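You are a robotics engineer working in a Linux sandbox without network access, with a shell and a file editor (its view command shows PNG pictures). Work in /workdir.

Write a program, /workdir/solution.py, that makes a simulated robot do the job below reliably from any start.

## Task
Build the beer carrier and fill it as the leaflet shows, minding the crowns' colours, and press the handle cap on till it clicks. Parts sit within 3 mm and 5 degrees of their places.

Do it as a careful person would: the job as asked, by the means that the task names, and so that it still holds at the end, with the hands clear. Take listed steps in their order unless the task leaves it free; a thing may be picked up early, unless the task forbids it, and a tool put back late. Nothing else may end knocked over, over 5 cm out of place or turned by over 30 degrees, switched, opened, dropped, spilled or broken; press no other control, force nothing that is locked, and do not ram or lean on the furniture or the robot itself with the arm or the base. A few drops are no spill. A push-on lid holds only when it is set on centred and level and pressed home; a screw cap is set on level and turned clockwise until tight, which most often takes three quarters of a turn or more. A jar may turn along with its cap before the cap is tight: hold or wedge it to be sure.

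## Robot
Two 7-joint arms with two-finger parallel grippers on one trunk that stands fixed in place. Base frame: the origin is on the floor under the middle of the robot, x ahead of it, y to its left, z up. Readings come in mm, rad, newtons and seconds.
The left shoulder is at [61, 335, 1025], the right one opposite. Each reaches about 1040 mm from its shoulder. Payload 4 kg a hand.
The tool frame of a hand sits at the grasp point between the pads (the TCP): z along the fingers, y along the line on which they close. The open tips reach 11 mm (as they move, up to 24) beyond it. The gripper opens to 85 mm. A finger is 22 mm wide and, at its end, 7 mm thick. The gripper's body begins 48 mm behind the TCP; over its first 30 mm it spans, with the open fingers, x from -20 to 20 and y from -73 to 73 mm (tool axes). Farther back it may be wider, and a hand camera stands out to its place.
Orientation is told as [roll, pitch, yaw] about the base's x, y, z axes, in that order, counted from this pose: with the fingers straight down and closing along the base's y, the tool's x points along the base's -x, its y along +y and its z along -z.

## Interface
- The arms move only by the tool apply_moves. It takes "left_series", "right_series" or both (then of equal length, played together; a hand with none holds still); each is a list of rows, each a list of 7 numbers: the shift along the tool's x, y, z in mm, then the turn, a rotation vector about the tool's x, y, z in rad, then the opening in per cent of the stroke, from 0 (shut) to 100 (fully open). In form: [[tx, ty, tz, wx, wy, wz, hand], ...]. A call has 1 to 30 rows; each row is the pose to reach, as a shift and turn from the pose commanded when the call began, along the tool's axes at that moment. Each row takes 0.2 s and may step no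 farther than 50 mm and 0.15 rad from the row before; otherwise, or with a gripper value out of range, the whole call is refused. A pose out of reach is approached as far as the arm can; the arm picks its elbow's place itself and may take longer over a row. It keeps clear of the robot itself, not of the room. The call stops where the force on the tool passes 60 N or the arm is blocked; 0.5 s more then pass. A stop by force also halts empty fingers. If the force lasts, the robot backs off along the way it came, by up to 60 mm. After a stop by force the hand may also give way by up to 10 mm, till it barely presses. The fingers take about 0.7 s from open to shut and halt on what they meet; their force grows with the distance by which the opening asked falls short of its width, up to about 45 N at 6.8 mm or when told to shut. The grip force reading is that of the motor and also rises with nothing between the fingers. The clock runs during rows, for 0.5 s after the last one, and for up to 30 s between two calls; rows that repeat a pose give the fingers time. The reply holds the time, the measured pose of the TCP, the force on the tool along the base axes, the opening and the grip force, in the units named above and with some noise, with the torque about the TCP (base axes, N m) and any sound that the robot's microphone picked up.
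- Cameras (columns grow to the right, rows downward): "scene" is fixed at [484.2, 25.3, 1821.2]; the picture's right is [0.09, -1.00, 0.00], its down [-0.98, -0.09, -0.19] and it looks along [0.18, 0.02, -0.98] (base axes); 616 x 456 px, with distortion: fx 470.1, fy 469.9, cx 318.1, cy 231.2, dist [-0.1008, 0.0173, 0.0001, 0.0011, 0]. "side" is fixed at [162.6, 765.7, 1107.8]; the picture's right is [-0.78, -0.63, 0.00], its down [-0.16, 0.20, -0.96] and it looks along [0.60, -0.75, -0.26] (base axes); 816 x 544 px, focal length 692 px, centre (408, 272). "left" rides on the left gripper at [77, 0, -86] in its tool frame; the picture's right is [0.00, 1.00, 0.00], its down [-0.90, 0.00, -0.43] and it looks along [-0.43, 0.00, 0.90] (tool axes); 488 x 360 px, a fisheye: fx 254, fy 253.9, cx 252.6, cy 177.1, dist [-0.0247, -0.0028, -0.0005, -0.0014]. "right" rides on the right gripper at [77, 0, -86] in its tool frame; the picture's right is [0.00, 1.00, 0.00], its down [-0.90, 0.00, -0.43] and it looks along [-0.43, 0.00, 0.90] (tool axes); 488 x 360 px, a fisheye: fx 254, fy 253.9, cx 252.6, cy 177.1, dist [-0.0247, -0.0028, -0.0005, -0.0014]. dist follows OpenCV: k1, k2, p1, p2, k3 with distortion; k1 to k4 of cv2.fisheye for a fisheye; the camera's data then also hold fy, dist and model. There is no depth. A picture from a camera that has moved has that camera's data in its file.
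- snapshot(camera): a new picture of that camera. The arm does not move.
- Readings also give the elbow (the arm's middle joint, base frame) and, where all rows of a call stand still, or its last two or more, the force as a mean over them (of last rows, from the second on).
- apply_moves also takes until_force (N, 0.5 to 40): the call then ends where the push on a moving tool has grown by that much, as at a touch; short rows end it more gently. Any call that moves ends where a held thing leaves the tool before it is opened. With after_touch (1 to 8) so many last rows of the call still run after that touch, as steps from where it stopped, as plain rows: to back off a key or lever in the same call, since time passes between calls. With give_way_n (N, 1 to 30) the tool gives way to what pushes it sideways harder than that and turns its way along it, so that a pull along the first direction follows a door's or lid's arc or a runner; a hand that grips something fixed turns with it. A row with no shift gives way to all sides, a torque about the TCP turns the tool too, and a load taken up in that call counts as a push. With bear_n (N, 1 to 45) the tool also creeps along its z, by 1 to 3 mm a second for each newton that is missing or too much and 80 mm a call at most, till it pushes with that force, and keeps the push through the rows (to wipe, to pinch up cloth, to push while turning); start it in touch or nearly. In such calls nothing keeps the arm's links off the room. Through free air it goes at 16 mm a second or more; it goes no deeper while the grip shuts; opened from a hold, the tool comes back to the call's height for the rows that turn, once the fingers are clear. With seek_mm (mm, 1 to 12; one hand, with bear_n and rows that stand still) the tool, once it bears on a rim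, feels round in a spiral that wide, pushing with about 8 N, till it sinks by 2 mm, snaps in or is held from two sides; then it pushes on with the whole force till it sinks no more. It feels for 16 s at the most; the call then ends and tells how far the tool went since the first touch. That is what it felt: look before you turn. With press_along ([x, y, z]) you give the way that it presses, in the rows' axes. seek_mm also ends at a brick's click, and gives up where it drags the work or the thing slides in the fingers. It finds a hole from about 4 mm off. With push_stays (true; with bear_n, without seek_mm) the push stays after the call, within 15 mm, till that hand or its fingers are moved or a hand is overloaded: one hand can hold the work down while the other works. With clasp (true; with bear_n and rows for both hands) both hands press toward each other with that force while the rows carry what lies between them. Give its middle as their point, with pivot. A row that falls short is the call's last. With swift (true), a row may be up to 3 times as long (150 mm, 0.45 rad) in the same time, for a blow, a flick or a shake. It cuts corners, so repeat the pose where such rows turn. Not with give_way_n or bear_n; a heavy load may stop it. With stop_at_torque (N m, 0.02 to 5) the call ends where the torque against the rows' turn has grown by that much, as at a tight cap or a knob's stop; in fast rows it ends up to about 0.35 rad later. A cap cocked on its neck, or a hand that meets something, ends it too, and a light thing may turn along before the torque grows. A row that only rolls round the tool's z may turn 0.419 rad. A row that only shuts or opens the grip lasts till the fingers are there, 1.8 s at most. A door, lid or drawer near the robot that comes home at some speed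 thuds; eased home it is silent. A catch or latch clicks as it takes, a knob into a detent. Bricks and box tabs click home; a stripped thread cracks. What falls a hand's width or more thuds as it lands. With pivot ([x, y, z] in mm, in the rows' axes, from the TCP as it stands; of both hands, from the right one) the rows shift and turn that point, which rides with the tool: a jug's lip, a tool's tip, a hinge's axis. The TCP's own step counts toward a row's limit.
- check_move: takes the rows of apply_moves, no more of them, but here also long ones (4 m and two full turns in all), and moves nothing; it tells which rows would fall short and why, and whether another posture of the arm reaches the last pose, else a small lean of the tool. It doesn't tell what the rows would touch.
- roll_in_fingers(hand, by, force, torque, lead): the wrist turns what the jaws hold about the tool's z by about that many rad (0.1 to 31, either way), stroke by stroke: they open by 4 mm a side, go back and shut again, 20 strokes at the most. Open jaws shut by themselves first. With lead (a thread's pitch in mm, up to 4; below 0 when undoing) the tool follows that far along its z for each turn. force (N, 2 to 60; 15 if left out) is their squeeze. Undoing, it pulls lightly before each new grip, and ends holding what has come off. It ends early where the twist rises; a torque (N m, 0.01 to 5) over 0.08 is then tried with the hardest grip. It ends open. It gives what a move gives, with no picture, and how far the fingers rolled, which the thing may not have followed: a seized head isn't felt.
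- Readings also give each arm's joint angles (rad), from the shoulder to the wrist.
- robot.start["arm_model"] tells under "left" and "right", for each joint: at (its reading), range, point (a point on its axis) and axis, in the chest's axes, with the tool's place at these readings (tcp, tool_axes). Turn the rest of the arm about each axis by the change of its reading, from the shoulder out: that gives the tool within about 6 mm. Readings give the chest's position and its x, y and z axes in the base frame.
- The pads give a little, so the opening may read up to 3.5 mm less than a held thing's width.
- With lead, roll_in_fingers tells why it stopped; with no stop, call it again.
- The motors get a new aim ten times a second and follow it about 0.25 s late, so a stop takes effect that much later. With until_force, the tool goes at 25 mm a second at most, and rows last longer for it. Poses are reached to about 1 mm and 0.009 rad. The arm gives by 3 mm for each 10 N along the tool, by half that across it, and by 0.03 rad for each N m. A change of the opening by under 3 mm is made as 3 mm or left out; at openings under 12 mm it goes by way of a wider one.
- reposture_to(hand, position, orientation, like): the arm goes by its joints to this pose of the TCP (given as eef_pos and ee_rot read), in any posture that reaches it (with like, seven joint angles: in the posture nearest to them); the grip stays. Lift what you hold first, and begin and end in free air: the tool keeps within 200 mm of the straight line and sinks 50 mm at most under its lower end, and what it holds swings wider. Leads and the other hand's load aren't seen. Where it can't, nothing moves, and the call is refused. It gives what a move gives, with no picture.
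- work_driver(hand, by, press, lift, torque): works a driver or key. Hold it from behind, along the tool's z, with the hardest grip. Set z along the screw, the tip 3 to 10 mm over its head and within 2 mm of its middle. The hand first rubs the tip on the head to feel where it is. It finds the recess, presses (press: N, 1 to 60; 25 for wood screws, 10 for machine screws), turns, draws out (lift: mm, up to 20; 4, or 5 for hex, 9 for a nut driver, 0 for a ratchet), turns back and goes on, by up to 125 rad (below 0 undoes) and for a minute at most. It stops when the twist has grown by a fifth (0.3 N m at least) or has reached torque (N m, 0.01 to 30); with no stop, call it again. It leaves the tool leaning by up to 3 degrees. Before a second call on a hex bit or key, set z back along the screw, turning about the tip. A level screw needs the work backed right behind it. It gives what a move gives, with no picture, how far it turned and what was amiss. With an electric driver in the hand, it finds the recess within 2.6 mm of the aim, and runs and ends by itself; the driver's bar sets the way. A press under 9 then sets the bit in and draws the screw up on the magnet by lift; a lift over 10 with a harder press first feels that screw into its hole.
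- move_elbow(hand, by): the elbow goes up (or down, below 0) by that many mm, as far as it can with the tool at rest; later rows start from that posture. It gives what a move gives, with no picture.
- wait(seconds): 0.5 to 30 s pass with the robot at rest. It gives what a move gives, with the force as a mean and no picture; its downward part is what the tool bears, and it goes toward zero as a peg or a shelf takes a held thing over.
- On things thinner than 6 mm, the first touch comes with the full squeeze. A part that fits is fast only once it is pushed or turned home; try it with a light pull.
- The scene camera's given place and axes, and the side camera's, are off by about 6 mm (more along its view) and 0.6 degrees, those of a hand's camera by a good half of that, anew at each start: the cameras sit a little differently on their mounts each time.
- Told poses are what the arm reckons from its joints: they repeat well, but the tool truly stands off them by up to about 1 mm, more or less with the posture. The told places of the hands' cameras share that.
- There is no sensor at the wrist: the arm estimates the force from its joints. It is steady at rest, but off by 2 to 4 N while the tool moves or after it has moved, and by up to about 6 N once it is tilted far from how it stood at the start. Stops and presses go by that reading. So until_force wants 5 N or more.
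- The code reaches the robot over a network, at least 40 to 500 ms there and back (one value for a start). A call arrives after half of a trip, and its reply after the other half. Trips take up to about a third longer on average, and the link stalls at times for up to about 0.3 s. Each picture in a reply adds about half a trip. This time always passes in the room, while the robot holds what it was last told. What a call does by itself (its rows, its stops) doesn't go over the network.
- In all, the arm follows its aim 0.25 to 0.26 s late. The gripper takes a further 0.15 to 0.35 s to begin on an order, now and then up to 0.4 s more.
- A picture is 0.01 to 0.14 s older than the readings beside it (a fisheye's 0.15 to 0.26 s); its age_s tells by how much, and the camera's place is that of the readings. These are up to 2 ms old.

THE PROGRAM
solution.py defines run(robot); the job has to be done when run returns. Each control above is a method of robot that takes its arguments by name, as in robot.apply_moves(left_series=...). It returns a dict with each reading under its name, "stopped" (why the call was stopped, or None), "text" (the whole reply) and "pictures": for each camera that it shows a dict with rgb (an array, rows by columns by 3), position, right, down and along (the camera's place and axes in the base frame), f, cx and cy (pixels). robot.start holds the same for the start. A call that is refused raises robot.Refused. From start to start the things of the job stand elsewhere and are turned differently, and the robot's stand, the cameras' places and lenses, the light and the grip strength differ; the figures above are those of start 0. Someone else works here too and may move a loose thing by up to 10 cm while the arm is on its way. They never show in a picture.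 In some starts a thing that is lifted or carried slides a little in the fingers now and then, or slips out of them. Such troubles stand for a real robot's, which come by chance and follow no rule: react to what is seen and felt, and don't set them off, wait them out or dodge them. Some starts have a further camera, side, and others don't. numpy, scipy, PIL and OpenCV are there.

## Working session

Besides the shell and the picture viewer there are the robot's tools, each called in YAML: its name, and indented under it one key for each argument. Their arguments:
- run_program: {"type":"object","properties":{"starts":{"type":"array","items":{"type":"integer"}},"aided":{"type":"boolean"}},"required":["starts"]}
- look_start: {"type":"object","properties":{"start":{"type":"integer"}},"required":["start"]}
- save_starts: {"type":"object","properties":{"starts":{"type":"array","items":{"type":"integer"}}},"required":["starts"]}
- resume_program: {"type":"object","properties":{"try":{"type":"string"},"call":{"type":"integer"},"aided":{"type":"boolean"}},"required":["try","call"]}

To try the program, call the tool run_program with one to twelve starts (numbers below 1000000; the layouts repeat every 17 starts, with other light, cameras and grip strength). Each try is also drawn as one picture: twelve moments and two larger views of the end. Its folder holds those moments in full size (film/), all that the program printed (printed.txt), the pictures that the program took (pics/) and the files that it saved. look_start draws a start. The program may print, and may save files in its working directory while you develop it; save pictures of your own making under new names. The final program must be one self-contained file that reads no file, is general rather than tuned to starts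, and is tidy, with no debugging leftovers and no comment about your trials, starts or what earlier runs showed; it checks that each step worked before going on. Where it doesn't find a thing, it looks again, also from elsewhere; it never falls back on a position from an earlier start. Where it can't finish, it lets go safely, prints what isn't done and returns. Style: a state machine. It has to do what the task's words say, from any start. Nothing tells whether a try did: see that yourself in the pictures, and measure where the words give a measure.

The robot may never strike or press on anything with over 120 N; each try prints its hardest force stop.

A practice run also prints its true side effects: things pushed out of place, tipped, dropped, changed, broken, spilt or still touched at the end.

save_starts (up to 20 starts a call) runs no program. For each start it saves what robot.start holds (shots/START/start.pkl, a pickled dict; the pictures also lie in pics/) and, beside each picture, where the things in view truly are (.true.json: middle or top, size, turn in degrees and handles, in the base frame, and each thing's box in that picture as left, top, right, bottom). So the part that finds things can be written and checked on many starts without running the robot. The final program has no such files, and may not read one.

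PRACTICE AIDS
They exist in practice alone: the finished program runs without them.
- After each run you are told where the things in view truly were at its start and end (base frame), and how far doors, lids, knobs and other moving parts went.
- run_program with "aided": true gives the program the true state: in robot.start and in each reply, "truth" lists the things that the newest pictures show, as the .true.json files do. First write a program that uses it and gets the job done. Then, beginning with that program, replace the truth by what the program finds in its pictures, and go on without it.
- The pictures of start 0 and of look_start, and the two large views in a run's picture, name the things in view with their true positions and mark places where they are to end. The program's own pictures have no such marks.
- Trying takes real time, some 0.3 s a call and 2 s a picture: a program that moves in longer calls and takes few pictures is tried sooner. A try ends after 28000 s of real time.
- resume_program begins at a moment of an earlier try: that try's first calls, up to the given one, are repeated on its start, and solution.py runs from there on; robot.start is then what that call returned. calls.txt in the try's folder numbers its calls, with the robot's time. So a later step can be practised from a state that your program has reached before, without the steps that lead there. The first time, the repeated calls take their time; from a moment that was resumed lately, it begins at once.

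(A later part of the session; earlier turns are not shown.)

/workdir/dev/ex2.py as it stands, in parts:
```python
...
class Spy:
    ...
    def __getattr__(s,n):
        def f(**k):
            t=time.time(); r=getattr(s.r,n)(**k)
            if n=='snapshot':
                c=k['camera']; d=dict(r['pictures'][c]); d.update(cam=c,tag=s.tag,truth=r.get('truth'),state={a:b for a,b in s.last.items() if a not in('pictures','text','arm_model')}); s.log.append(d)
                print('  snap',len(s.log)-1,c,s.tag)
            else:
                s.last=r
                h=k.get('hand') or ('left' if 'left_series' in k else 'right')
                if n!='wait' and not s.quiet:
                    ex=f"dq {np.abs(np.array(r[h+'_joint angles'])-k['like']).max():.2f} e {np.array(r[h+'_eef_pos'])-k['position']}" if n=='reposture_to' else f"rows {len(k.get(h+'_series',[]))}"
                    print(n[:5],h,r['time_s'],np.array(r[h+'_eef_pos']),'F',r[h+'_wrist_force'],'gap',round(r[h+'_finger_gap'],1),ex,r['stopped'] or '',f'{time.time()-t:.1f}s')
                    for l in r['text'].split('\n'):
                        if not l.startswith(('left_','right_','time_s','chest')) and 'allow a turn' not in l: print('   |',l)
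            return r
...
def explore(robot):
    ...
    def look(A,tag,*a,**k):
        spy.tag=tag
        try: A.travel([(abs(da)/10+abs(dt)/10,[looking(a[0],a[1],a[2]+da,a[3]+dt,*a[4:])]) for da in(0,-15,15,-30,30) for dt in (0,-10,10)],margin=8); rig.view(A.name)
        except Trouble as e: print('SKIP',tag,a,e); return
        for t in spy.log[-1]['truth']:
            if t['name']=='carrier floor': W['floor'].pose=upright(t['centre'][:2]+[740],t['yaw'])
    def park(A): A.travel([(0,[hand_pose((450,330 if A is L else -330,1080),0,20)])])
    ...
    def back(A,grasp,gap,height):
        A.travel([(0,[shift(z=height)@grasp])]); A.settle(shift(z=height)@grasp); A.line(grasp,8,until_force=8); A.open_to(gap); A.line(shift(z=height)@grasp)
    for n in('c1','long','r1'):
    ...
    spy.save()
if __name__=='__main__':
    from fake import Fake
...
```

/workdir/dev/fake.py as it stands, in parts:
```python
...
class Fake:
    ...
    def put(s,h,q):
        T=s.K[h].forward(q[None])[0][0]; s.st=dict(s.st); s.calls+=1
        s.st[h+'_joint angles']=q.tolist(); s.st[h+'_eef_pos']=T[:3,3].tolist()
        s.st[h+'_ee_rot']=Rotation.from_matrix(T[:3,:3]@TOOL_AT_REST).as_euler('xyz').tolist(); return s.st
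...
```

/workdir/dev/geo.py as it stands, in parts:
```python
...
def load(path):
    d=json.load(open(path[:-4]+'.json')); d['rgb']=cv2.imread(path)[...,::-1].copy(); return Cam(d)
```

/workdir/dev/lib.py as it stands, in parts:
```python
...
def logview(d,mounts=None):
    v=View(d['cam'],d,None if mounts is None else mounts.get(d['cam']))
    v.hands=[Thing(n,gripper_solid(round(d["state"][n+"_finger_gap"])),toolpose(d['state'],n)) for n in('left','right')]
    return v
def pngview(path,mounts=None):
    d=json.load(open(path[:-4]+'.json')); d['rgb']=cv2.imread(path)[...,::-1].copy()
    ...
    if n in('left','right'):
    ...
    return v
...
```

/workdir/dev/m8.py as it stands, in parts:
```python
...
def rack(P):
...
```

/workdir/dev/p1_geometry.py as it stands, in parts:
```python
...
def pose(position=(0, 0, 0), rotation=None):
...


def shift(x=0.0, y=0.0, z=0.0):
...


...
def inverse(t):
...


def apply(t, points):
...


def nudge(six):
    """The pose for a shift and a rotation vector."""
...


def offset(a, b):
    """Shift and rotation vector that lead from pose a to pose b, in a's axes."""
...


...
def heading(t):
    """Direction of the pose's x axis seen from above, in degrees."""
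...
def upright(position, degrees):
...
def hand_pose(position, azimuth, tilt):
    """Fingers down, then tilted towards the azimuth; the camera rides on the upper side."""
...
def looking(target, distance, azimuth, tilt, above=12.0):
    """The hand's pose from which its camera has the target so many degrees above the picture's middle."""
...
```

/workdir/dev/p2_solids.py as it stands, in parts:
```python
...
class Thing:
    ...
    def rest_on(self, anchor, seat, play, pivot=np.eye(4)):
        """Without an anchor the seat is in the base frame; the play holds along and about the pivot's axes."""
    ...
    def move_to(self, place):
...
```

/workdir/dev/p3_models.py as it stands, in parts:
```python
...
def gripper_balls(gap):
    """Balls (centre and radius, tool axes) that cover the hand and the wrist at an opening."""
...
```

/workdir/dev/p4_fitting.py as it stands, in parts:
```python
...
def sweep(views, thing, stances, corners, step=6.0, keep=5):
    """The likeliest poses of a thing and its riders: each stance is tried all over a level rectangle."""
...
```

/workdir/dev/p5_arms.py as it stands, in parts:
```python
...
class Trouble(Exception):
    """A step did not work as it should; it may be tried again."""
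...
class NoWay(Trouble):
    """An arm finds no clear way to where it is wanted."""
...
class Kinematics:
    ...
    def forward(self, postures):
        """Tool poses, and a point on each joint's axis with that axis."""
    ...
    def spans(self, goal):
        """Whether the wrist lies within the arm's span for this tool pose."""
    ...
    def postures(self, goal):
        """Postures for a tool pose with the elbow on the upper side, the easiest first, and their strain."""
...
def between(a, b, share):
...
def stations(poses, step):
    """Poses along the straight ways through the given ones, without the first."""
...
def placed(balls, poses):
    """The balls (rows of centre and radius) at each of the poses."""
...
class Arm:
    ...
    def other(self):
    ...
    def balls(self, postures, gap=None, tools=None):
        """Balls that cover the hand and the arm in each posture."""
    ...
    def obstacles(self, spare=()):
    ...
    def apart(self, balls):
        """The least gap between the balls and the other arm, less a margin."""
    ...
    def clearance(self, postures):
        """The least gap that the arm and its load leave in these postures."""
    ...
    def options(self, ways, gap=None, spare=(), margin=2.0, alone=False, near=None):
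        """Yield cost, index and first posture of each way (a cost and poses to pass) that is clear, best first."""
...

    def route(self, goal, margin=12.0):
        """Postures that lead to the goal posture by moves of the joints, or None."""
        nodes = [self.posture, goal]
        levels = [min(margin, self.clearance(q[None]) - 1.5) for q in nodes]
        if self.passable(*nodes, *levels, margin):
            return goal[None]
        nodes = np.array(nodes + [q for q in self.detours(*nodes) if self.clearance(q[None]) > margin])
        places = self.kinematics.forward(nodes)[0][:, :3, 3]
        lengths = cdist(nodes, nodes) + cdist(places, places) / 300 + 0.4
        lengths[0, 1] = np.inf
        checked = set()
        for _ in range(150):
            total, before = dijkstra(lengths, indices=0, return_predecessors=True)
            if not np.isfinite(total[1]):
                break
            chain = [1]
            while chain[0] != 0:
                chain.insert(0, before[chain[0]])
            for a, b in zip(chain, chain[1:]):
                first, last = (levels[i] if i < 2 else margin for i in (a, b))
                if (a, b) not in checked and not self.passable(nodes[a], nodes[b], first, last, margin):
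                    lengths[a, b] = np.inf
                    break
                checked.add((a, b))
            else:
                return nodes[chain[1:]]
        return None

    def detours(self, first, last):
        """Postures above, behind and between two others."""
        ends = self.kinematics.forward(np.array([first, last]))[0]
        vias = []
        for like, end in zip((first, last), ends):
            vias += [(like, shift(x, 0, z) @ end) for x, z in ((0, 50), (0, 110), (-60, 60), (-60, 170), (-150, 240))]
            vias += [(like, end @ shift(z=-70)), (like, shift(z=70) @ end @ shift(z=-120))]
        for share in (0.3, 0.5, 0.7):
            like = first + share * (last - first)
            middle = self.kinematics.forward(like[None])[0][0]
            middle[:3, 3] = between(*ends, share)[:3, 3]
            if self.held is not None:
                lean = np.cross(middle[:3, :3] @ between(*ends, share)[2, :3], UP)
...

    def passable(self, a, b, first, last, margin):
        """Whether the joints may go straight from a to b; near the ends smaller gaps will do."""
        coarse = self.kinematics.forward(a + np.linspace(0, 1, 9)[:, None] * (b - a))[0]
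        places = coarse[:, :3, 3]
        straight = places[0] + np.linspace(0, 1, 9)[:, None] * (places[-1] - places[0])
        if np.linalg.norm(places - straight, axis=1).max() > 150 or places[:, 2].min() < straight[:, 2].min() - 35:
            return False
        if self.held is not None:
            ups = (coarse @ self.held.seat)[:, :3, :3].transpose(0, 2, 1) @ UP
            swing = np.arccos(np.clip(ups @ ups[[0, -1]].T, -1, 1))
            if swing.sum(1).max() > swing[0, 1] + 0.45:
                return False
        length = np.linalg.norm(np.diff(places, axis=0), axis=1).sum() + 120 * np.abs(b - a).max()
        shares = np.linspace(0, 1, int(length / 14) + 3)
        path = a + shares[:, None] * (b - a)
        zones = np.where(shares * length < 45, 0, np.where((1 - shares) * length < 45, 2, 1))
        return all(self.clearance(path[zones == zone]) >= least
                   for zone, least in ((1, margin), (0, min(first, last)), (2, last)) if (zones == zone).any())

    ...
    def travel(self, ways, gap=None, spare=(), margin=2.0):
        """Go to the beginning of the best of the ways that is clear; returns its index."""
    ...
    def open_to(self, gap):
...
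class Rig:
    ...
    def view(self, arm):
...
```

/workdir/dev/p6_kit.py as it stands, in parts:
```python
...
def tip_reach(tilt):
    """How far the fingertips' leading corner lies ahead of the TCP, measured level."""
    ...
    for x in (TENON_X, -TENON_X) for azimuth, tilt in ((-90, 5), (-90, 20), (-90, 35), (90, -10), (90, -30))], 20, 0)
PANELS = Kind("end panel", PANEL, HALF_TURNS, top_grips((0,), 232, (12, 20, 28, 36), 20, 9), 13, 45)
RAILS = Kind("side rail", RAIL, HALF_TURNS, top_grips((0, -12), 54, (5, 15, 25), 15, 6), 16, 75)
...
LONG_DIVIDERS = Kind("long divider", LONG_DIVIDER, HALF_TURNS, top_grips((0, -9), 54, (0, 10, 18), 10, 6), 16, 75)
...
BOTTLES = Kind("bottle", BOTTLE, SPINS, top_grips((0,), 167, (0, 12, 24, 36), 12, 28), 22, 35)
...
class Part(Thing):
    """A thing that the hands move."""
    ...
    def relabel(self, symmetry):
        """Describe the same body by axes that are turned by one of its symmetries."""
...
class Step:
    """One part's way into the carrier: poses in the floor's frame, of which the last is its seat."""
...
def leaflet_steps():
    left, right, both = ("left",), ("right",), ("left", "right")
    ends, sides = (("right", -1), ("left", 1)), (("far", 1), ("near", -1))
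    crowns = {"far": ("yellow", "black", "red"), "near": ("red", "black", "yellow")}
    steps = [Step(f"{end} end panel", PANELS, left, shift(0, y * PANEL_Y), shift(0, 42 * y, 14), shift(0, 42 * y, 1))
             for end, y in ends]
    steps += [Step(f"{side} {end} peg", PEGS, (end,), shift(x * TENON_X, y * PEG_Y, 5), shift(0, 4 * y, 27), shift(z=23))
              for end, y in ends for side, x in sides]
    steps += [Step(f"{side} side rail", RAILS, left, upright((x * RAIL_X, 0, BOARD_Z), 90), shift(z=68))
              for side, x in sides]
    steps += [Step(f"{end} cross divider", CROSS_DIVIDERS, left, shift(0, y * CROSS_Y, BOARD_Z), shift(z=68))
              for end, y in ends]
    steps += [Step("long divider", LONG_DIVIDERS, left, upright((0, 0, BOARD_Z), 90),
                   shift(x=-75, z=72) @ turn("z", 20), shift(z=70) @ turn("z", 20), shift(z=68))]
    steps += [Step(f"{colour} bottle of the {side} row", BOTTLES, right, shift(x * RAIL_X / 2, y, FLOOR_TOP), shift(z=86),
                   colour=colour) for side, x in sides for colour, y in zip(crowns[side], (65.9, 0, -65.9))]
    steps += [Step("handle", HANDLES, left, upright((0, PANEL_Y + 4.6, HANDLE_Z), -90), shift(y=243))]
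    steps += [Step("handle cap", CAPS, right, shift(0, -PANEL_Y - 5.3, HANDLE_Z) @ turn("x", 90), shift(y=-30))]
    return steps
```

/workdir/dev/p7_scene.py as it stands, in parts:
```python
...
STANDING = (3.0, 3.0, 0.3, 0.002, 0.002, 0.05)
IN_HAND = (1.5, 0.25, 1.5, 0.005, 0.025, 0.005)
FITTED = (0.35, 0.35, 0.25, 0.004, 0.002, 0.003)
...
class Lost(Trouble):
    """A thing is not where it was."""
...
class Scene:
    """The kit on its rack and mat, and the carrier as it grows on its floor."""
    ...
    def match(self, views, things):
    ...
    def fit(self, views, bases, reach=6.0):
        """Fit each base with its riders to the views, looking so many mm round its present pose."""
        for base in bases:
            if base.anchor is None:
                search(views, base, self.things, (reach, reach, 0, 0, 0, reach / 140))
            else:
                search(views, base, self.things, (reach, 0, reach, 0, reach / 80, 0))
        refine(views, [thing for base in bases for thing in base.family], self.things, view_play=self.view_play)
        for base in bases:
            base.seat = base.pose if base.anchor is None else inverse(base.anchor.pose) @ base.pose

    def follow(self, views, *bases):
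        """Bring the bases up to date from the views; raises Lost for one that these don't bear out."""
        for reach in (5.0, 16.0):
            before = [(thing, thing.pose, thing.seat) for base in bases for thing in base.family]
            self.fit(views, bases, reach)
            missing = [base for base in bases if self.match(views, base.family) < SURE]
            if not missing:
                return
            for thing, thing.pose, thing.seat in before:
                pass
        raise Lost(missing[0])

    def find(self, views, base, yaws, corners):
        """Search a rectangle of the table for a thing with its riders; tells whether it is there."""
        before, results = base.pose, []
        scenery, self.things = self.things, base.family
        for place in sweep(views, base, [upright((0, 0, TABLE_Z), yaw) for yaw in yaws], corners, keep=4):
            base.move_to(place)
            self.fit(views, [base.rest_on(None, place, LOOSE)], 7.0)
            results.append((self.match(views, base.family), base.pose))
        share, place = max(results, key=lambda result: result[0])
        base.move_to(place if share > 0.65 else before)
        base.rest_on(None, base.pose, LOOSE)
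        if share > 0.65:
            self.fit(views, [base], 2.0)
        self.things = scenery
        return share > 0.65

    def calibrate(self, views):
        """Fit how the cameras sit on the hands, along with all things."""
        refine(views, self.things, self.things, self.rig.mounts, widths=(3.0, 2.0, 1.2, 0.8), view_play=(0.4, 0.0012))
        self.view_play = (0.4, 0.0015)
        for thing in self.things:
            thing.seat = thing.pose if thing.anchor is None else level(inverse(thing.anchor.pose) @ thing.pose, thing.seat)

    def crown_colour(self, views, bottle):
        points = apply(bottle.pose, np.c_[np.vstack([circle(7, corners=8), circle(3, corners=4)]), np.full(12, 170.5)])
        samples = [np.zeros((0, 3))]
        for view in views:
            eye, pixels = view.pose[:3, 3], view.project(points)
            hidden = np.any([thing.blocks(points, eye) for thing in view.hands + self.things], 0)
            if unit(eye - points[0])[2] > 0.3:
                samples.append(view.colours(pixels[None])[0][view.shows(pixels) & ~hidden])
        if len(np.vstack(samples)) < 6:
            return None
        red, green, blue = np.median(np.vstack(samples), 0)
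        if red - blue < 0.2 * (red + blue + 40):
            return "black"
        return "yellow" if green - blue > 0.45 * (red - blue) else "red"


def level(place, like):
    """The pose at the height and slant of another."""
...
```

```bash
cd /workdir/dev && python3 - <<'EOF'
s=open('p7_scene.py').read()
a=s.index('    def find(');b=s.index('    def calibrate(')
s=s[:a]+'''    def find(self, view, base, yaws, corners):
        """Search a rectangle of the table for a thing with its riders; tells whether it is there."""
        before, results = base.pose, []
        scenery, self.things = self.things, base.family
        for place in sweep([view], base, [upright((0, 0, TABLE_Z), yaw) for yaw in yaws], corners, keep=4):
            base.move_to(place)
            self.fit([view], [base.rest_on(None, place, LOOSE)], 7.0)
            results.append((self.match([view], base.family), base.pose))
        share, place = max(results, key=lambda result: result[0])
        base.move_to(place if share > 0.65 else before)
        base.rest_on(None, base.pose, LOOSE)
        if share > 0.65:
            self.fit([view], [base], 2.0)
        self.things = scenery
        return share > 0.65

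'''+s[b:]
s=s.replace('''        for base in bases:
            if base.anchor is None:
                search''','''        for view in views:
            view.pose = view.told @ view.mount
        for base in bases:
            if base.anchor is None:
                search''')
s=s.replace('''            for thing, thing.pose, thing.seat in before:
                pass
''','''            for thing, place, seat in before:
                thing.pose, thing.seat = place, seat
''')
open('p7_scene.py','w').write(s)
EOF
cat > p8_job.py <<'EOF'
# ----------------------------------------------------------------------------
# The job as a state machine
# ----------------------------------------------------------------------------

Plan = collections.namedtuple("Plan", "cost arm part grip step posture")


class State(enum.Enum):
    """Each state is carried out by the job's method of that name, which returns the next state."""

    SURVEY = "survey"
    SET_FLOOR = "set_floor"
    CALIBRATE = "calibrate"
    CHOOSE = "choose"
    FETCH = "fetch"
    CARRY = "carry"
    ALIGN = "align"
    SLIDE_ON = "slide_on"
    LOWER = "lower"
    THREAD = "thread"
    PRESS_CAP = "press_cap"
    RELEASE = "release"
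    CHECK = "check"
    FINISH = "finish"
    END = "end"


class Job:
    def __init__(self, robot):
        self.rig = Rig(robot)
        self.scene = Scene(self.rig)
        self.steps = leaflet_steps()
        self.state = State.SURVEY
        self.plan = None
        self.calibrated = False
        self.pressing = None
        self.troubles = collections.Counter()

    def run(self):
        while self.state is not State.END:
            self.advance()

    def advance(self):
        try:
            self.state = getattr(self, self.state.value)()
        except Trouble as trouble:
            self.state = self.recover(trouble)

    def recover(self, trouble):
        print(f"{self.state.value}: {trouble}")
        return State.END

    # -- getting about --

    def bring(self, arm, ways, gap=None, spare=(), margin=2.0):
        """Take the arm to the beginning of the best way, the other arm making room if need be."""
        best = next(arm.options(ways, gap, spare, margin, alone=True), None)
        if best is None:
            raise NoWay(f"the {arm.name} arm can't get there")
        try:
            arm.travel([ways[best[1]]], gap, spare, margin)
            return best[1]
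        except NoWay:
            if arm.other.held is None:
                self.park(arm.other)
            return arm.travel(ways, gap, spare, margin)

    def park(self, arm):
        self.stop_pressing(arm)
        arm.travel([(0, [hand_pose((440, arm.side * 340, 1080), azimuth, tilt)])
                    for azimuth, tilt in ((0, 20), (90, 0), (-90, 0), (180, -10))], margin=12)

    def viewpoints(self, target, distance, azimuth, tilt):
        return [(abs(aside) / 25 + abs(slant) / 25 + further / 100,
                 [looking(target, distance + further, azimuth + aside, min(tilt + slant, 85))])
                for aside in (0, -15, 15, -30, 30) for slant in (0, -15, 15) for further in (0, 50, 110)]

    def look(self, arm, target, distance, azimuth, tilt):
        self.stop_pressing(arm)
        self.bring(arm, self.viewpoints(target, distance, azimuth, tilt), margin=12)
        return self.rig.view(arm)

    def press_floor(self, arm):
        """Hold the floor down with the shut fingertips."""
        if self.pressing is None:
            floor = self.scene.floor
            arm.open_to(0)
            touches = [(abs(tilt - 55) / 30 + abs(azimuth) / 40,
                        floor.pose @ hand_pose((-10, 0, FLOOR_TOP + tip_reach(90 - tilt)), azimuth, tilt))
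                       for tilt in (55, 65, 45) for azimuth in (0, 15, -15)]
            ways = [(cost, [shift(z=25) @ touch, shift(z=3) @ touch]) for cost, touch in touches]
            above = ways[arm.travel(ways, spare=[floor])][1][0]
            self.scene.follow([self.rig.view(arm)], floor)
            self.pressing = arm
            arm.line(shift(z=-19) @ above, until_force=15)
            if arm.line(shift(z=-32) @ above, step=1.5, until_force=8):
                raise Lost(floor)
            arm.line(shift(z=-2.5) @ arm.aim, step=1.0)

    def stop_pressing(self, arm):
        if self.pressing is arm:
            self.pressing = None
            arm.line(shift(z=30) @ arm.aim)

    # -- finding the kit --

    def overviews(self, attempt=0):
        for arm in self.rig.arms:
            arm.travel([(0, [hand_pose((480 - 25 * attempt, arm.side * (190 + 45 * attempt), 1045 + 25 * attempt),
                                       -8 * attempt * arm.side, 42)])], margin=10)
        return [self.rig.view(arm) for arm in self.rig.arms]

    def survey(self):
        scene = self.scene
        left, right = self.overviews(self.troubles[State.SURVEY])
        for base, views, yaws, corners in (
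                (scene.rack, [left], range(-16, 17, 4), ((580, 220), (840, 460))),
                (scene.mat, [right], range(-16, 17, 4), ((580, -400), (840, -160))),
                (scene.floor, [left, right], range(-45, 46, 5), ((560, -100), (820, 160)))):
            if not any(scene.find(view, base, yaws, corners) for view in views):
                raise Trouble(f"the {base.name} is not in sight")
        self.rig.things = [scene.table, scene.leaflet] + scene.things
        return State.SET_FLOOR

    def bench(self):
        """Where both arms reach the carrier best: between rack and mat, level with their near parts."""
        left, right = apply(self.scene.rack.pose, (-95, -135, 0)), apply(self.scene.mat.pose, (-95, 135, 0))
        return shift(max(right[0], (left[0] + right[0]) / 2 - 5), (left[1] + right[1]) / 2, TABLE_Z)

    def set_floor(self):
        floor, bench = self.scene.floor, self.bench()
        ways = [(grip.cost, [floor.pose @ end @ grip.tool @ shift(z=-55), floor.pose @ end @ grip.tool, bench @ end @ grip.tool,
                             bench @ end @ grip.tool @ shift(z=-55)]) for end in HALF_TURNS for grip in FLOORS.grips]
        choices = [(best[0], best[1], arm) for arm in self.rig.arms
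                   for best in itertools.islice(arm.options(ways, 50, [floor], 3.0, alone=True), 1)]
        if not choices:
            raise NoWay("no tenon of the floor can be gripped")
        _, index, arm = min(choices, key=lambda choice: choice[0])
        grip = inverse(floor.pose) @ ways[index][1][1]
        arm.open_to(50)
        self.bring(arm, [ways[index]], spare=[floor])
        self.scene.follow([self.rig.view(arm)], floor)
        self.close_on(arm, floor.pose @ grip, 30)
        arm.line(bench @ grip, step=8, until_force=25)
        floor.move_to(level(arm.tool @ inverse(grip), bench))
        floor.rest_on(None, floor.pose, LOOSE)
        arm.open_to(50)
        arm.line(arm.aim @ shift(z=-55))
        self.scene.follow([self.rig.view(arm)], floor)
        return State.CHOOSE if self.calibrated else State.CALIBRATE

    def calibrate(self):
        scene, views = self.scene, []
        middle = apply(scene.floor.pose, (20, 0, FLOOR_TOP))
        for arm, tray in ((self.rig.right, scene.mat), (self.rig.left, scene.rack)):
            arm.open_to(85)
            for target, distance, azimuth, tilt in (
                    (middle, 250, 50 * arm.side, 35), (middle, 220, 0, 72), (middle, 240, -60 * arm.side, 50),
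                    ((middle + 2 * tray.pose[:3, 3]) / 3 + (30, 0, 30), 400, 0, 45)):
                views.append(self.look(arm, target, distance, azimuth, tilt))
                scene.follow(views[-1:], scene.floor)
        scene.calibrate(views)
        bottles = [part for part in scene.parts if part.kind is BOTTLES]
        for bottle in bottles:
            bottle.colour = scene.crown_colour(views, bottle)
        if collections.Counter(bottle.colour for bottle in bottles) != {"yellow": 2, "black": 2, "red": 2}:
            raise Trouble("the crowns' colours are not clear")
        self.calibrated = True
        return State.CHOOSE

    # -- one part after the other --

    @property
    def arm(self):
        return self.plan.arm

    @property
    def part(self):
        return self.plan.part

    @property
    def step(self):
        return self.plan.step

    def ways_in(self, step, hold):
        """The hand's ways to the step's seat and back out, one for each symmetry of the part."""
        ways = []
        for symmetry in step.kind.symmetries:
            poses = [self.scene.floor.pose @ place @ symmetry @ inverse(hold) for place in step.way]
            ways.append((0, poses + [poses[-1] @ shift(z=-45)]))
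        return ways

    def ways_from(self, part, grip):
        """The hand's ways to the part and up with it, one for each of its symmetries."""
        grasps = [part.pose @ symmetry @ grip.tool for symmetry in part.kind.symmetries]
        return [(0, [grasp @ shift(z=-50), grasp, shift(z=part.kind.lift) @ grasp]) for grasp in grasps]

    def plan_for(self, step, parts):
        """The best arm, part and grip that serve both for taking the part and for putting it in."""
        plans = []
        for arm, grip in itertools.product([arm for arm in self.rig.arms if arm.name in step.hands], step.kind.grips):
            gap = grip.width + step.kind.slack
            for part in parts:
                for cost, _, posture in itertools.islice(arm.options(self.ways_from(part, grip), gap, [part], alone=True), 1):
                    rest = arm.options(self.ways_in(step, inverse(grip.tool)), gap, [part], alone=True, near=posture)
                    plans += [Plan(grip.cost + cost + more, arm, part, grip, step, posture)
                              for more, _, _ in itertools.islice(rest, 1)]
        return min(plans, key=lambda plan: plan.cost, default=None)

    def plan_regrip(self, step, parts):
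        """A plan that stands a part on the table behind the carrier, from where it can be taken as the step needs."""
        for y, yaw in itertools.product((0, -35, 35), (90, 65, 115)):
            stop = Step(f"{step.name}, stood on the table", step.kind, ("left", "right"), upright((140, y, 0), yaw), shift(z=25))
            stand_in = Part(step.kind, None, self.scene.floor.pose @ stop.seat)
            plan = self.plan_for(step, [stand_in]) and self.plan_for(stop, parts)
            if plan:
                return plan
        return None

    def choose(self):
        step = next((step for step in self.steps if step.part is None), None)
        if step is None:
            return State.FINISH
        fitted = [each.part for each in self.steps]
        parts = [part for part in self.scene.parts if part.kind is step.kind and part.colour == step.colour and part not in fitted]
        self.plan = self.plan_for(step, parts) or self.plan_regrip(step, parts)
        if self.plan is None:
            raise NoWay(f"there is no way to fit the {step.name}")
        return State.FETCH

    def close_on(self, arm, grasp, width):
        """Go in round a thing and shut the fingers on it."""
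        if not arm.line(grasp @ shift(z=-40), grasp, step=6, until_force=12):
            arm.line(arm.aim @ shift(z=-40))
            raise Trouble("the fingers met something on their way in")
        gap = arm.gap
        arm.open_to(0)
        if abs(arm.gap - width) > 3.5:
            arm.open_to(gap)
            arm.line(arm.aim @ shift(z=-40))
            raise Trouble("the fingers did not shut on what they should")

    def fetch(self):
        arm, part, grip = self.arm, self.part, self.plan.grip
        self.stop_pressing(arm)
        arm.open_to(grip.width + part.kind.slack)
        part.relabel(part.kind.symmetries[self.bring(arm, self.ways_from(part, grip), spare=[part])])
        views = [self.rig.view(arm)]
        self.scene.follow(views, part.anchor or part)
        if self.scene.match(views, [part]) < 0.3:
            raise Lost(part)
        self.close_on(arm, part.pose @ grip.tool, grip.width)
        slide = offset(np.eye(4), inverse(arm.tool) @ part.pose @ grip.tool) * (1, 0, 1, 0, 1, 0)
        part.rest_on(arm.hand, nudge(slide) @ inverse(grip.tool), IN_HAND, grip.tool)
        part.pose, arm.held, arm.width = part.expected, part, arm.gap
        if not arm.line(shift(z=part.kind.lift) @ arm.aim, step=8, until_force=30):
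            raise Trouble(f"the {part.name} does not come up")
        return State.CARRY

    def carry(self):
        index = self.bring(self.arm, self.ways_in(self.step, self.part.seat))
        self.part.relabel(inverse(self.part.kind.symmetries[index]))
        return State.ALIGN

    def hand_at(self, place):
        """The hand's pose that puts its part at a place in the floor's frame."""
        return self.scene.floor.pose @ place @ inverse(self.part.seat)

    def watch(self):
        """Pictures of the part and its seat, from its own hand and from the other."""
        helper, kind, floor = self.arm.other, self.step.kind, self.scene.floor
        if kind is PANELS:
            self.press_floor(helper)
        elif helper.held is None:
            self.stop_pressing(helper)
            helper.open_to(85)
            x, y, z = self.step.seat[:3, 3]
            target, distance, azimuth, tilt = {
                "peg": ((x, y, 30), 190, 12 * np.sign(-y), 75), "bottle": ((0, 0, 140), 290, -10, 80),
                "handle": ((0, 90, HANDLE_Z), 190, 20, 70)}.get(kind.name, ((0, 0, 100), 240, 15, 75))
            helper.travel(self.viewpoints(apply(floor.pose, target), distance, heading(floor.pose) + azimuth, tilt), margin=15)
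        return [self.rig.view(arm) for arm in self.rig.arms]

    def align(self):
        arm, way = self.arm, self.step.way
        for place in way[:-1]:
            if place is way[0] or place is way[-2] and self.step.kind is LONG_DIVIDERS:
                self.scene.follow(self.watch(), self.scene.floor, self.part)
            if not arm.line(self.hand_at(place), step=5, until_force=10) and place is way[0]:
                raise Trouble(f"the {self.part.name} met something on its way")
        return {"end panel": State.SLIDE_ON, "handle": State.THREAD, "cap": State.PRESS_CAP}.get(self.part.name, State.LOWER)

    def short_of_seat(self):
        return apply(inverse(self.scene.floor.pose), self.part.pose[:3, 3]) - self.step.seat[:3, 3]

    def slide_on(self):
        arm, seat = self.arm, self.step.seat
        outward = np.sign(seat[1, 3])
        if arm.line(self.hand_at(shift(0, 42 * outward, -4) @ seat), step=0.8, until_force=6):
            raise Trouble("the end panel does not meet the table")
        height = self.short_of_seat()[2]
        arm.line(self.hand_at(shift(0, -4 * outward, height) @ seat), step=2, until_force=10)
        if self.short_of_seat()[1] * outward > 0:
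            raise Trouble("the end panel does not slide home")
        arm.line(self.hand_at(shift(0, 0, height) @ seat), step=2)
        return State.RELEASE

    def lower(self):
        self.arm.line(self.hand_at(shift(z=-1.0) @ self.step.seat), step=2.5, until_force=10)
        if self.short_of_seat()[2] > 2.0:
            raise Trouble(f"the {self.part.name} does not go down into its seat")
        return State.RELEASE

    def thread(self):
        arm, seat = self.arm, self.step.seat
        for out in (45, -0.5):
            arm.line(self.hand_at(shift(y=out) @ seat), step=3, until_force=8)
            if self.short_of_seat()[1] > out + 2:
                raise Trouble("the handle does not go through")
            self.scene.follow(self.watch(), self.scene.floor, self.part)
        self.step.part = self.part
        return State.CHOOSE

    def press_cap(self):
        self.arm.line(self.hand_at(shift(y=15) @ self.step.seat), step=1.0, until_force=40)
        return State.RELEASE

    def release(self):
        arm, part = self.arm, self.part
        arm.held = None
        part.rest_on(self.scene.floor, self.step.seat, FITTED)
        part.pose = part.expected
        arm.open_to(self.plan.grip.width + part.kind.slack)
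        arm.line(arm.aim @ shift(z=-45), step=8)
        return State.CHECK

    def check(self):
        scene, part, step = self.scene, self.part, self.step
        views = self.watch()
        part.rest_on(scene.floor, step.seat, (3, 3, 3, 0.02, 0.02, 0.03))
        scene.follow(views, scene.floor)
        miss = offset(part.expected, part.pose)
        if scene.match(views, [part]) < 0.4 or np.linalg.norm(miss[:3]) > 2.5:
            raise Trouble(f"the {step.name} is not in its place")
        if step in self.steps:
            step.part = part.rest_on(scene.floor, step.seat, STANDING if part.kind is BOTTLES else FITTED)
        else:
            part.rest_on(None, level(part.pose, part.expected), (2, 2, 0.3, 0.002, 0.002, 0.05))
        return State.CHOOSE

    def finish(self):
        for arm in self.rig.arms:
            if arm.held is not None:
                arm.held.rest_on(self.scene.floor, inverse(self.scene.floor.pose) @ arm.held.pose, FITTED)
                arm.held = None
                arm.open_to(arm.gap + 16)
                arm.line(arm.aim @ shift(z=-45), step=8)
            self.park(arm)
        return State.END


def run(robot):
    Job(robot).run()
EOF
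cat > dry.py <<'EOF'
"""Plans the whole job on the kinematic stand-in, with perfect vision."""
import lib,sys,time
from lib import *
from fake import Fake
LAY=pickle.load(open('/workdir/dev/layouts.pkl','rb'))
class F(Fake):
    t=0; verbose=False
    def put(s,h,q): r=Fake.put(s,h,q); r['stopped']=None; return r
    def reposture_to(s,hand,position,orientation,like):
        d=np.abs(np.array(s.st[hand+'_joint angles'])-like).max(); s.t+=1+2.4*d; s.n+=1; s.far=max(s.far,d)
        return Fake.reposture_to(s,hand,position,orientation,like)
    def apply_moves(s,**k):
        r=Fake.apply_moves(s,**k); j=s.job
        for h in('left','right'):
            if h+'_series' in k:
                if k[h+'_series'][-1][6]==0:
                    A=getattr(j.rig,h); r[h+'_finger_gap']=A.width if A.held else 30 if j.state is State.SET_FLOOR else j.plan.grip.width if A is j.arm else 0
                if k.get('until_force') in (6,) or k.get('until_force')==8 and j.pressing and j.pressing.name==h: r['stopped']='touch'
        return r
def dry(n,verbose):
    f=F(n); f.n=0; f.far=0; j=f.job=Job(f); sc=j.scene
    poses=dict(zip((sc.floor,sc.rack,sc.mat),LAY[n]))
    def find(view,base,*a): base.move_to(poses[base]); base.rest_on(None,base.pose,LOOSE); return True
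    sc.find=find; sc.follow=lambda *a:None; sc.match=lambda *a:1; sc.calibrate=lambda v:None
    bs=[p for p in sc.parts if p.kind is BOTTLES]; sc.crown_colour=lambda v,b:['black','yellow','red','yellow','red','black'][bs.index(b)]
    j.short_of_seat=lambda:np.zeros(3)
    t0=time.time(); line=''
    while j.state is not State.END:
        st=j.state; t=time.time(); ft=f.t; f.n=0; f.far=0; j.advance()
        if st is State.CHOOSE and j.state is State.FETCH:
            if verbose: print(line)
            line=f'{j.step.name[:26]:26} {j.arm.name[0]} part{sc.parts.index(j.part)} grip{[g is j.plan.grip for g in j.part.kind.grips].index(True)} cost {j.plan.cost:.1f} |'
        if f.n or time.time()-t>1: line+=f' {st.value} {f.n}x {f.t-ft:.0f}s cpu{time.time()-t:.1f}'
    print(line); print('start',n,'done',sum(s.part is not None for s in j.steps),'of',len(j.steps),f'transit {f.t:.0f}s cpu {time.time()-t0:.0f}s calls {f.calls}')
if __name__=='__main__':
    for n in sys.argv[2:]: dry(int(n),sys.argv[1]=='v')
EOF
cat > t5.py <<'EOF'
from lib import *
import time
from fake import Fake
out={}
for s in range(17):
    import os
    if os.path.exists(f'../runs/006_start{s}/log.pkl'):
        L=pickle.load(open(f'../runs/006_start{s}/log.pkl','rb')); V=[logview(d) for d in L[:2]]
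    else: V=[pngview(f'../shots/{s}/pics/000_{n}.png') for n in('left','right')]
    sc=Scene(Rig(Fake(s))); t=time.time()
    ok=[sc.find(V[0],sc.rack,range(-16,17,4),((580,220),(840,460))),sc.find(V[1],sc.mat,range(-16,17,4),((580,-400),(840,-160)))]
    for v in V: ok+=[sc.find(v,sc.floor,range(-40,41,5),((560,-100),(820,160))),round(sc.match([v],[sc.floor]),2)]
    print(s,ok,f'{time.time()-t:.1f}s')
    f=[x for x in Fake(s).start['truth'] if x['name']=='carrier floor'][0]
    out[s]=[upright(f['centre'][:2]+[740],f['yaw']+90)]+[b.pose for b in(sc.rack,sc.mat)]
pickle.dump(out,open('layouts.pkl','wb'))
EOF
python3 t5.py; python3 dry.py v 0
```

```text
0 [True, True, True, 0.96, True, 0.99] 5.0s
1 [True, True, True, 0.97, True, 0.91] 4.4s
2 [True, True, True, 1.0, True, 0.94] 4.3s
3 [True, True, True, 0.98, True, 1.0] 4.2s
4 [True, True, True, 0.94, True, 0.99] 4.3s
5 [True, True, True, 0.94, True, 1.0] 4.3s
6 [True, True, True, 1.0, True, 0.99] 4.7s
7 [True, True, True, 0.97, True, 1.0] 4.8s
8 [True, True, True, 0.96, True, 0.91] 4.8s
9 [True, True, True, 0.96, True, 0.97] 4.4s
10 [True, True, True, 0.96, True, 0.99] 4.2s
11 [True, True, True, 0.72, True, 0.76] 4.2s
12 [True, True, True, 0.91, True, 0.98] 4.1s
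13 [True, True, True, 0.67, True, 0.88] 4.2s
14 [True, True, True, 0.89, True, 0.88] 4.1s
15 [True, True, True, 0.78, True, 0.67] 4.1s
16 [True, True, False, 0.0, True, 0.82] 4.2s
 survey 2x 20s cpu0.0 set_floor 1x 3s cpu0.2 calibrate 13x 56s cpu1.0
align: the right arm finds no clear way
right end panel            l part1 grip1 cost 0.8 | fetch 1x 2s cpu0.1 carry 3x 6s cpu0.5 align 0x 0s cpu3.5
start 0 done 0 of 19 transit 87s cpu 5s calls 32
```

```bash
cd /workdir/dev && cat >> lib.py <<'EOF'
def why(arm,ways,gap=None,spare=(),margin=2.0,top=12):
    things=arm.obstacles(spare); hand=gripper_balls(round(arm.gap if gap is None else gap)); out=[]
    for i,(c,poses) in enumerate(ways):
        if not all(arm.kinematics.spans(t) for t in poses): out.append(f'{i}:span'); continue
        path=np.array([poses[0]]+stations(poses,12.)); b=placed(hand,path)
        r,n=min((t.clearance(b),t.name) for t in things)
        if r<margin: out.append(f'{i}:hand-{n} {r:.1f}'); continue
        qs=arm.kinematics.postures(poses[0])[0]; best=None
        for q in qs:
            p=arm.follow(q,path)
            if p is None: continue
            b=arm.balls(p,gap,path); r2,n2=min([(t.clearance(b),t.name) for t in things]+[(arm.apart(b),'other')])
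            if best is None or r2>best[0]: best=(r2,n2)
        out.append(f'{i}:ik({len(qs)})' if best is None else f'{i}:OK {best[0]:.0f} {best[1]}' if best[0]>=margin else f'{i}:arm-{best[1]} {best[0]:.0f}')
    if len(out)>top: out=[o for o in out if 'OK' in o][:top]+[o for o in out if 'OK' not in o and 'span' not in o][:top]
    return ' | '.join(out)
EOF
python3 - <<'EOF'
s=open('/workdir/dev/dry.py').read()
s=s.replace('def dry(','''_travel=Arm.travel
def travel(s,ways,gap=None,spare=(),margin=2.):
    try: return _travel(s,ways,gap,spare,margin)
    except NoWay:
        if VERB: print('   NOWAY',s.name,'now',round(s.clearance(s.posture[None]),1),why(s,ways,gap,spare,margin))
        raise
Arm.travel=travel
VERB=len(sys.argv)>1 and sys.argv[1]=='v'
def dry(''')
open('/workdir/dev/dry.py','w').write(s)
EOF
python3 dry.py v 0
```

```text
   NOWAY right now 30.0 0:arm-other -75
   NOWAY left now 30.0 0:arm-other -76
 survey 2x 20s cpu0.0 set_floor 1x 3s cpu0.2 calibrate 13x 56s cpu1.1
   NOWAY right now 30.0 0:OK 27 table | 1:OK 27 table | 2:OK 27 table | 3:OK 27 table | 4:OK 27 table | 5:OK 27 table | 6:OK 27 table | 7:OK 25 other | 8:OK 27 table
align: the right arm finds no clear way
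right end panel            l part1 grip1 cost 0.8 | fetch 1x 2s cpu0.1 carry 3x 6s cpu0.5 align 0x 0s cpu4.1
start 0 done 0 of 19 transit 87s cpu 6s calls 32
```

```bash
cd /workdir/dev && python3 - <<'EOF'
s=open('p5_arms.py').read()
a=s.index('    def route(self');b=s.index('    def passable(')
s=s[:a]+'''    def route(self, goal, margin=12.0):
        """Postures that lead to the goal posture by moves of the joints, or None."""
        ends = [self.posture, goal]
        levels = [min(margin, self.clearance(q[None]) - 1.5) for q in ends]
        if self.passable(*ends, *levels, margin):
            return goal[None]
        nodes = np.array(ends + [q for q in self.detours(*ends) if self.clearance(q[None]) > margin])
        places = self.kinematics.forward(nodes)[0][:, :3, 3]
        lengths = cdist(nodes, nodes, "chebyshev") + cdist(places, places) / 500 + 0.35
        lengths[0, 1] = np.inf
        checked = set()
        for _ in range(400):
            total, before = dijkstra(lengths, indices=0, return_predecessors=True)
            if not np.isfinite(total[1]):
                break
            chain = [1]
            while chain[0] != 0:
                chain.insert(0, before[chain[0]])
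            for a, b in sorted(zip(chain, chain[1:]), key=min):
                first, last = (levels[i] if i < 2 else margin for i in (a, b))
                if (a, b) not in checked and not self.passable(nodes[a], nodes[b], first, last, margin):
                    lengths[a, b] = np.inf
                    break
                checked.add((a, b))
            else:
                return nodes[chain[1:]]
        return None

    def detours(self, first, last):
        """Postures above, behind and between two others."""
        ends = self.kinematics.forward(np.array([first, last]))[0]
        vias = []
        for like, end in zip((first, last), ends):
            vias += [(like, shift(x, 0, z) @ end) for x, z in (
                (0, 50), (0, 115), (-20, 165), (-60, 60), (-60, 190), (-150, 240), (-140, 10), (-130, -140))]
            vias += [(like, end @ shift(z=-70)), (like, shift(z=70) @ end @ shift(z=-120))]
        for share in (0.25, 0.5, 0.75):
            like = first + share * (last - first)
            middle = self.kinematics.forward(like[None])[0][0]
            middle[:3, 3] = between(*ends, share)[:3, 3]
            if self.held is not None:
                lean = np.cross(middle[:3, :3] @ between(*ends, share)[2, :3], UP)
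                middle[:3, :3] = Rotation.from_rotvec(lean).as_matrix() @ middle[:3, :3]
            vias += [(like, shift(x, 0, z) @ middle) for x, z in ((0, 30), (-60, 120), (-150, 200), (-170, 0), (-150, -90))]
        for like, via in vias:
            postures, strain = self.kinematics.postures(via)
            if len(postures):
                yield postures[(np.abs(postures - like).sum(1) + 0.3 * strain).argmin()]

'''+s[b:]
open('p5_arms.py','w').write(s)
EOF
python3 dry.py v 0
```

```text
   NOWAY right now 30.0 0:arm-other -75
   NOWAY left now 30.0 0:arm-other -76
 survey 2x 20s cpu0.0 set_floor 1x 3s cpu0.2 calibrate 13x 55s cpu1.2
right end panel            l part1 grip1 cost 0.8 | fetch 1x 2s cpu0.1 carry 3x 6s cpu0.5 align 3x 9s cpu0.5
left end panel             l part0 grip1 cost 0.5 | fetch 2x 4s cpu0.2 carry 3x 5s cpu0.3
far right peg              r part9 grip0 cost 1.5 | fetch 3x 9s cpu0.8 carry 2x 3s cpu0.2 align 2x 7s cpu0.2 check 1x 1s cpu0.1
near right peg             r part7 grip1 cost 1.4 | fetch 2x 3s cpu0.2 carry 1x 1s cpu0.0 align 1x 2s cpu0.1 check 1x 1s cpu0.1
   NOWAY left now 23.7 0:arm-other -90
far left peg, stood on the l part8 grip5 cost 1.9 | fetch 3x 8s cpu0.5 carry 3x 10s cpu0.5 align 3x 10s cpu0.4 check 1x 1s cpu0.1
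   NOWAY left now 22.8 0:arm-other -39
far left peg               l part8 grip0 cost 2.0 | fetch 4x 11s cpu0.6 carry 5x 16s cpu0.3 align 2x 8s cpu0.2 check 1x 1s cpu0.1
near left peg, stood on th r part10 grip6 cost 2.9 | fetch 2x 8s cpu0.2 carry 3x 8s cpu0.3 align 4x 10s cpu1.2 check 1x 1s cpu0.1
   NOWAY left now 30.0 0:arm-other -41
near left peg              l part10 grip0 cost 2.2 | fetch 4x 13s cpu0.9 carry 4x 14s cpu0.4 align 3x 11s cpu0.3 check 1x 1s cpu0.1
far side rail              l part2 grip1 cost 0.9 | fetch 2x 5s cpu0.2 carry 2x 5s cpu0.3 align 1x 3s cpu0.1 check 1x 1s cpu0.1
   NOWAY left now 30.0 0:arm-other -1
near side rail             l part3 grip1 cost 1.0 | fetch 2x 6s cpu0.3 carry 5x 14s cpu1.6 align 3x 10s cpu0.3 check 1x 1s cpu0.1
right cross divider        l part6 grip4 cost 1.4 | fetch 3x 8s cpu1.0 carry 3x 6s cpu1.6 align 1x 1s cpu0.1 check 1x 1s cpu0.1
   NOWAY left now 30.0 0:arm-other 1
left cross divider         l part5 grip4 cost 1.0 | fetch 2x 5s cpu0.5 carry 5x 14s cpu1.8 align 2x 8s cpu0.2 check 1x 1s cpu0.1
long divider               l part4 grip1 cost 0.8 | fetch 3x 6s cpu0.6 carry 2x 5s cpu0.6 align 2x 2s cpu0.2 check 1x 1s cpu0.1
   NOWAY right now 30.0 0:arm-other -92
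yellow bottle of the far r r part12 grip2 cost 1.5 | fetch 3x 9s cpu0.4 carry 5x 10s cpu2.4 align 2x 9s cpu0.2 check 1x 1s cpu0.1
black bottle of the far ro r part11 grip1 cost 0.3 | fetch 1x 2s cpu0.1 carry 3x 6s cpu1.8 align 1x 1s cpu0.1 check 1x 1s cpu0.1
   NOWAY right now 30.0 0:OK 7 end panel
   NOWAY right now 30.0 3:OK 7 end panel | 4:OK 2 end panel | 0:hand-end panel -6.8 | 1:hand-end panel -2.8 | 2:hand-end panel -1.3 | 5:hand-end panel -6.7 | 15:hand-end panel -2.7 | 16:hand-end panel -11.5 | 17:hand-end panel -11.4
carry: the right arm finds no clear way
red bottle of the far row  r part13 grip1 cost 0.5 | fetch 1x 2s cpu0.1 carry 2x 8s cpu24.1
start 0 done 13 of 19 transit 416s cpu 55s calls 295
```

```bash
cd /workdir/dev && python3 - <<'EOF'
s=open('p6_kit.py').read()
s=s.replace('''shift(x * RAIL_X / 2, y, FLOOR_TOP), shift(z=86),
                   colour=colour) for''','''shift(x * RAIL_X / 2, y, FLOOR_TOP),
                   shift(x=-105 - x * RAIL_X / 2, y=-0.15 * y, z=94), shift(z=86), colour=colour)
              for''')
open('p6_kit.py','w').write(s)
s=open('p8_job.py').read()
s=s.replace('place is way[-2] and self.step.kind is LONG_DIVIDERS','place is way[-2] and self.step.kind in (LONG_DIVIDERS, BOTTLES)')
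open('p8_job.py','w').write(s)
EOF
python3 dry.py v 0 | tail -14; (python3 dry.py q 1 2 3 4 5 6 7 8 > /tmp/d1.txt & python3 dry.py q 9 10 11 12 13 14 15 16 > /tmp/d2.txt; wait; cat /tmp/d1.txt /tmp/d2.txt | cut -c1-150)
```

```text
   NOWAY left now 30.0 0:arm-other 1
left cross divider         l part5 grip4 cost 1.0 | fetch 2x 5s cpu0.6 carry 5x 14s cpu1.9 align 2x 8s cpu0.2 check 1x 1s cpu0.1
long divider               l part4 grip1 cost 0.8 | fetch 3x 6s cpu0.7 carry 2x 5s cpu0.6 align 2x 2s cpu0.2 check 1x 1s cpu0.1
   NOWAY right now 30.0 0:arm-other -95
yellow bottle of the far r r part12 grip2 cost 1.5 | fetch 3x 9s cpu0.4 carry 4x 9s cpu2.2 align 4x 14s cpu1.5 check 1x 1s cpu0.1
black bottle of the far ro r part11 grip1 cost 0.3 | fetch 1x 2s cpu0.1 carry 2x 4s cpu0.9 align 2x 2s cpu0.2 check 1x 1s cpu0.1
red bottle of the far row  r part13 grip1 cost 0.5 | fetch 1x 2s cpu0.1 carry 2x 4s cpu0.4 align 2x 2s cpu0.2 check 1x 1s cpu0.1
red bottle of the near row r part15 grip1 cost 0.8 | fetch 2x 3s cpu0.1 carry 3x 6s cpu1.1 align 2x 2s cpu0.2 check 1x 1s cpu0.1
black bottle of the near r r part16 grip1 cost 0.6 | fetch 1x 3s cpu0.1 carry 2x 5s cpu0.8 align 2x 2s cpu0.2 check 1x 1s cpu0.1
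yellow bottle of the near  r part14 grip2 cost 1.2 | fetch 2x 3s cpu0.2 carry 3x 7s cpu2.0 align 2x 2s cpu0.2 check 1x 1s cpu0.1
   NOWAY left now 30.0 0:arm-other -18
handle                     l part17 grip0 cost 2.7 | fetch 5x 14s cpu0.7 carry 4x 8s cpu2.1 align 2x 8s cpu0.2 thread 2x 2s cpu0.3
handle cap                 r part18 grip0 cost 1.6 | fetch 2x 7s cpu0.3 carry 2x 5s cpu0.2 finish 3x 7s cpu0.1
start 0 done 19 of 19 transit 504s cpu 44s calls 397
fetch: the left arm finds no clear way
far left peg, stood on the l part8 grip5 cost 1.8 | fetch 1x 3s cpu0.4
start 1 done 4 of 19 transit 136s cpu 7s calls 93
handle cap                 r part18 grip0 cost 1.6 | fetch 2x 7s cpu0.3 carry 2x 5s cpu0.2 finish 2x 6s cpu0.0
start 2 done 19 of 19 transit 503s cpu 44s calls 399
choose: there is no way to fit the far right peg
left end panel             l part0 grip1 cost 0.5 | fetch 2x 4s cpu0.2 carry 3x 5s cpu0.3
start 3 done 2 of 19 transit 107s cpu 4s calls 61
fetch: the left arm finds no clear way
far left peg, stood on the l part8 grip5 cost 1.8 | fetch 1x 3s cpu0.4
start 4 done 4 of 19 transit 137s cpu 7s calls 94
fetch: the left arm finds no clear way
far left peg, stood on the l part8 grip5 cost 2.0 | fetch 1x 3s cpu0.4
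start 5 done 4 of 19 transit 134s cpu 7s calls 94
fetch: the left arm finds no clear way
far left peg, stood on the l part8 grip5 cost 1.9 | fetch 1x 3s cpu0.4
start 6 done 4 of 19 transit 137s cpu 7s calls 95
handle cap                 r part18 grip0 cost 1.6 | fetch 2x 7s cpu0.3 carry 2x 5s cpu0.2 finish 3x 7s cpu0.1
start 7 done 19 of 19 transit 508s cpu 42s calls 399
fetch: the left arm finds no clear way
far left peg, stood on the l part8 grip5 cost 1.9 | fetch 1x 3s cpu0.4
start 8 done 4 of 19 transit 135s cpu 7s calls 94
fetch: the left arm finds no clear way
far left peg, stood on the l part8 grip5 cost 2.2 | fetch 1x 3s cpu0.4
start 9 done 4 of 19 transit 136s cpu 7s calls 95
fetch: the left arm finds no clear way
far left peg, stood on the l part8 grip5 cost 1.8 | fetch 1x 3s cpu0.4
start 10 done 4 of 19 transit 144s cpu 7s calls 97
fetch: the left arm finds no clear way
far left peg, stood on the l part8 grip5 cost 2.0 | fetch 1x 3s cpu0.4
start 11 done 4 of 19 transit 141s cpu 7s calls 96
fetch: the left arm finds no clear way
far left peg, stood on the l part8 grip5 cost 1.9 | fetch 1x 3s cpu0.4
start 12 done 4 of 19 transit 136s cpu 7s calls 94
choose: there is no way to fit the far right peg
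left end panel             l part0 grip1 cost 0.5 | fetch 2x 4s cpu0.2 carry 3x 5s cpu0.3
start 13 done 2 of 19 transit 109s cpu 4s calls 63
fetch: the left arm finds no clear way
far left peg, stood on the l part8 grip5 cost 2.1 | fetch 1x 3s cpu0.4
start 14 done 4 of 19 transit 136s cpu 6s calls 93
choose: there is no way to fit the near left peg
far left peg               l part8 grip0 cost 2.1 | fetch 5x 12s cpu0.5 carry 5x 16s cpu0.3 align 2x 8s cpu0.2 check 1x 1s cpu0.1
start 15 done 5 of 19 transit 202s cpu 9s calls 133
fetch: the left arm finds no clear way
far left peg, stood on the l part8 grip6 cost 2.5 | fetch 1x 3s cpu0.4
start 16 done 4 of 19 transit 135s cpu 6s calls 94
```

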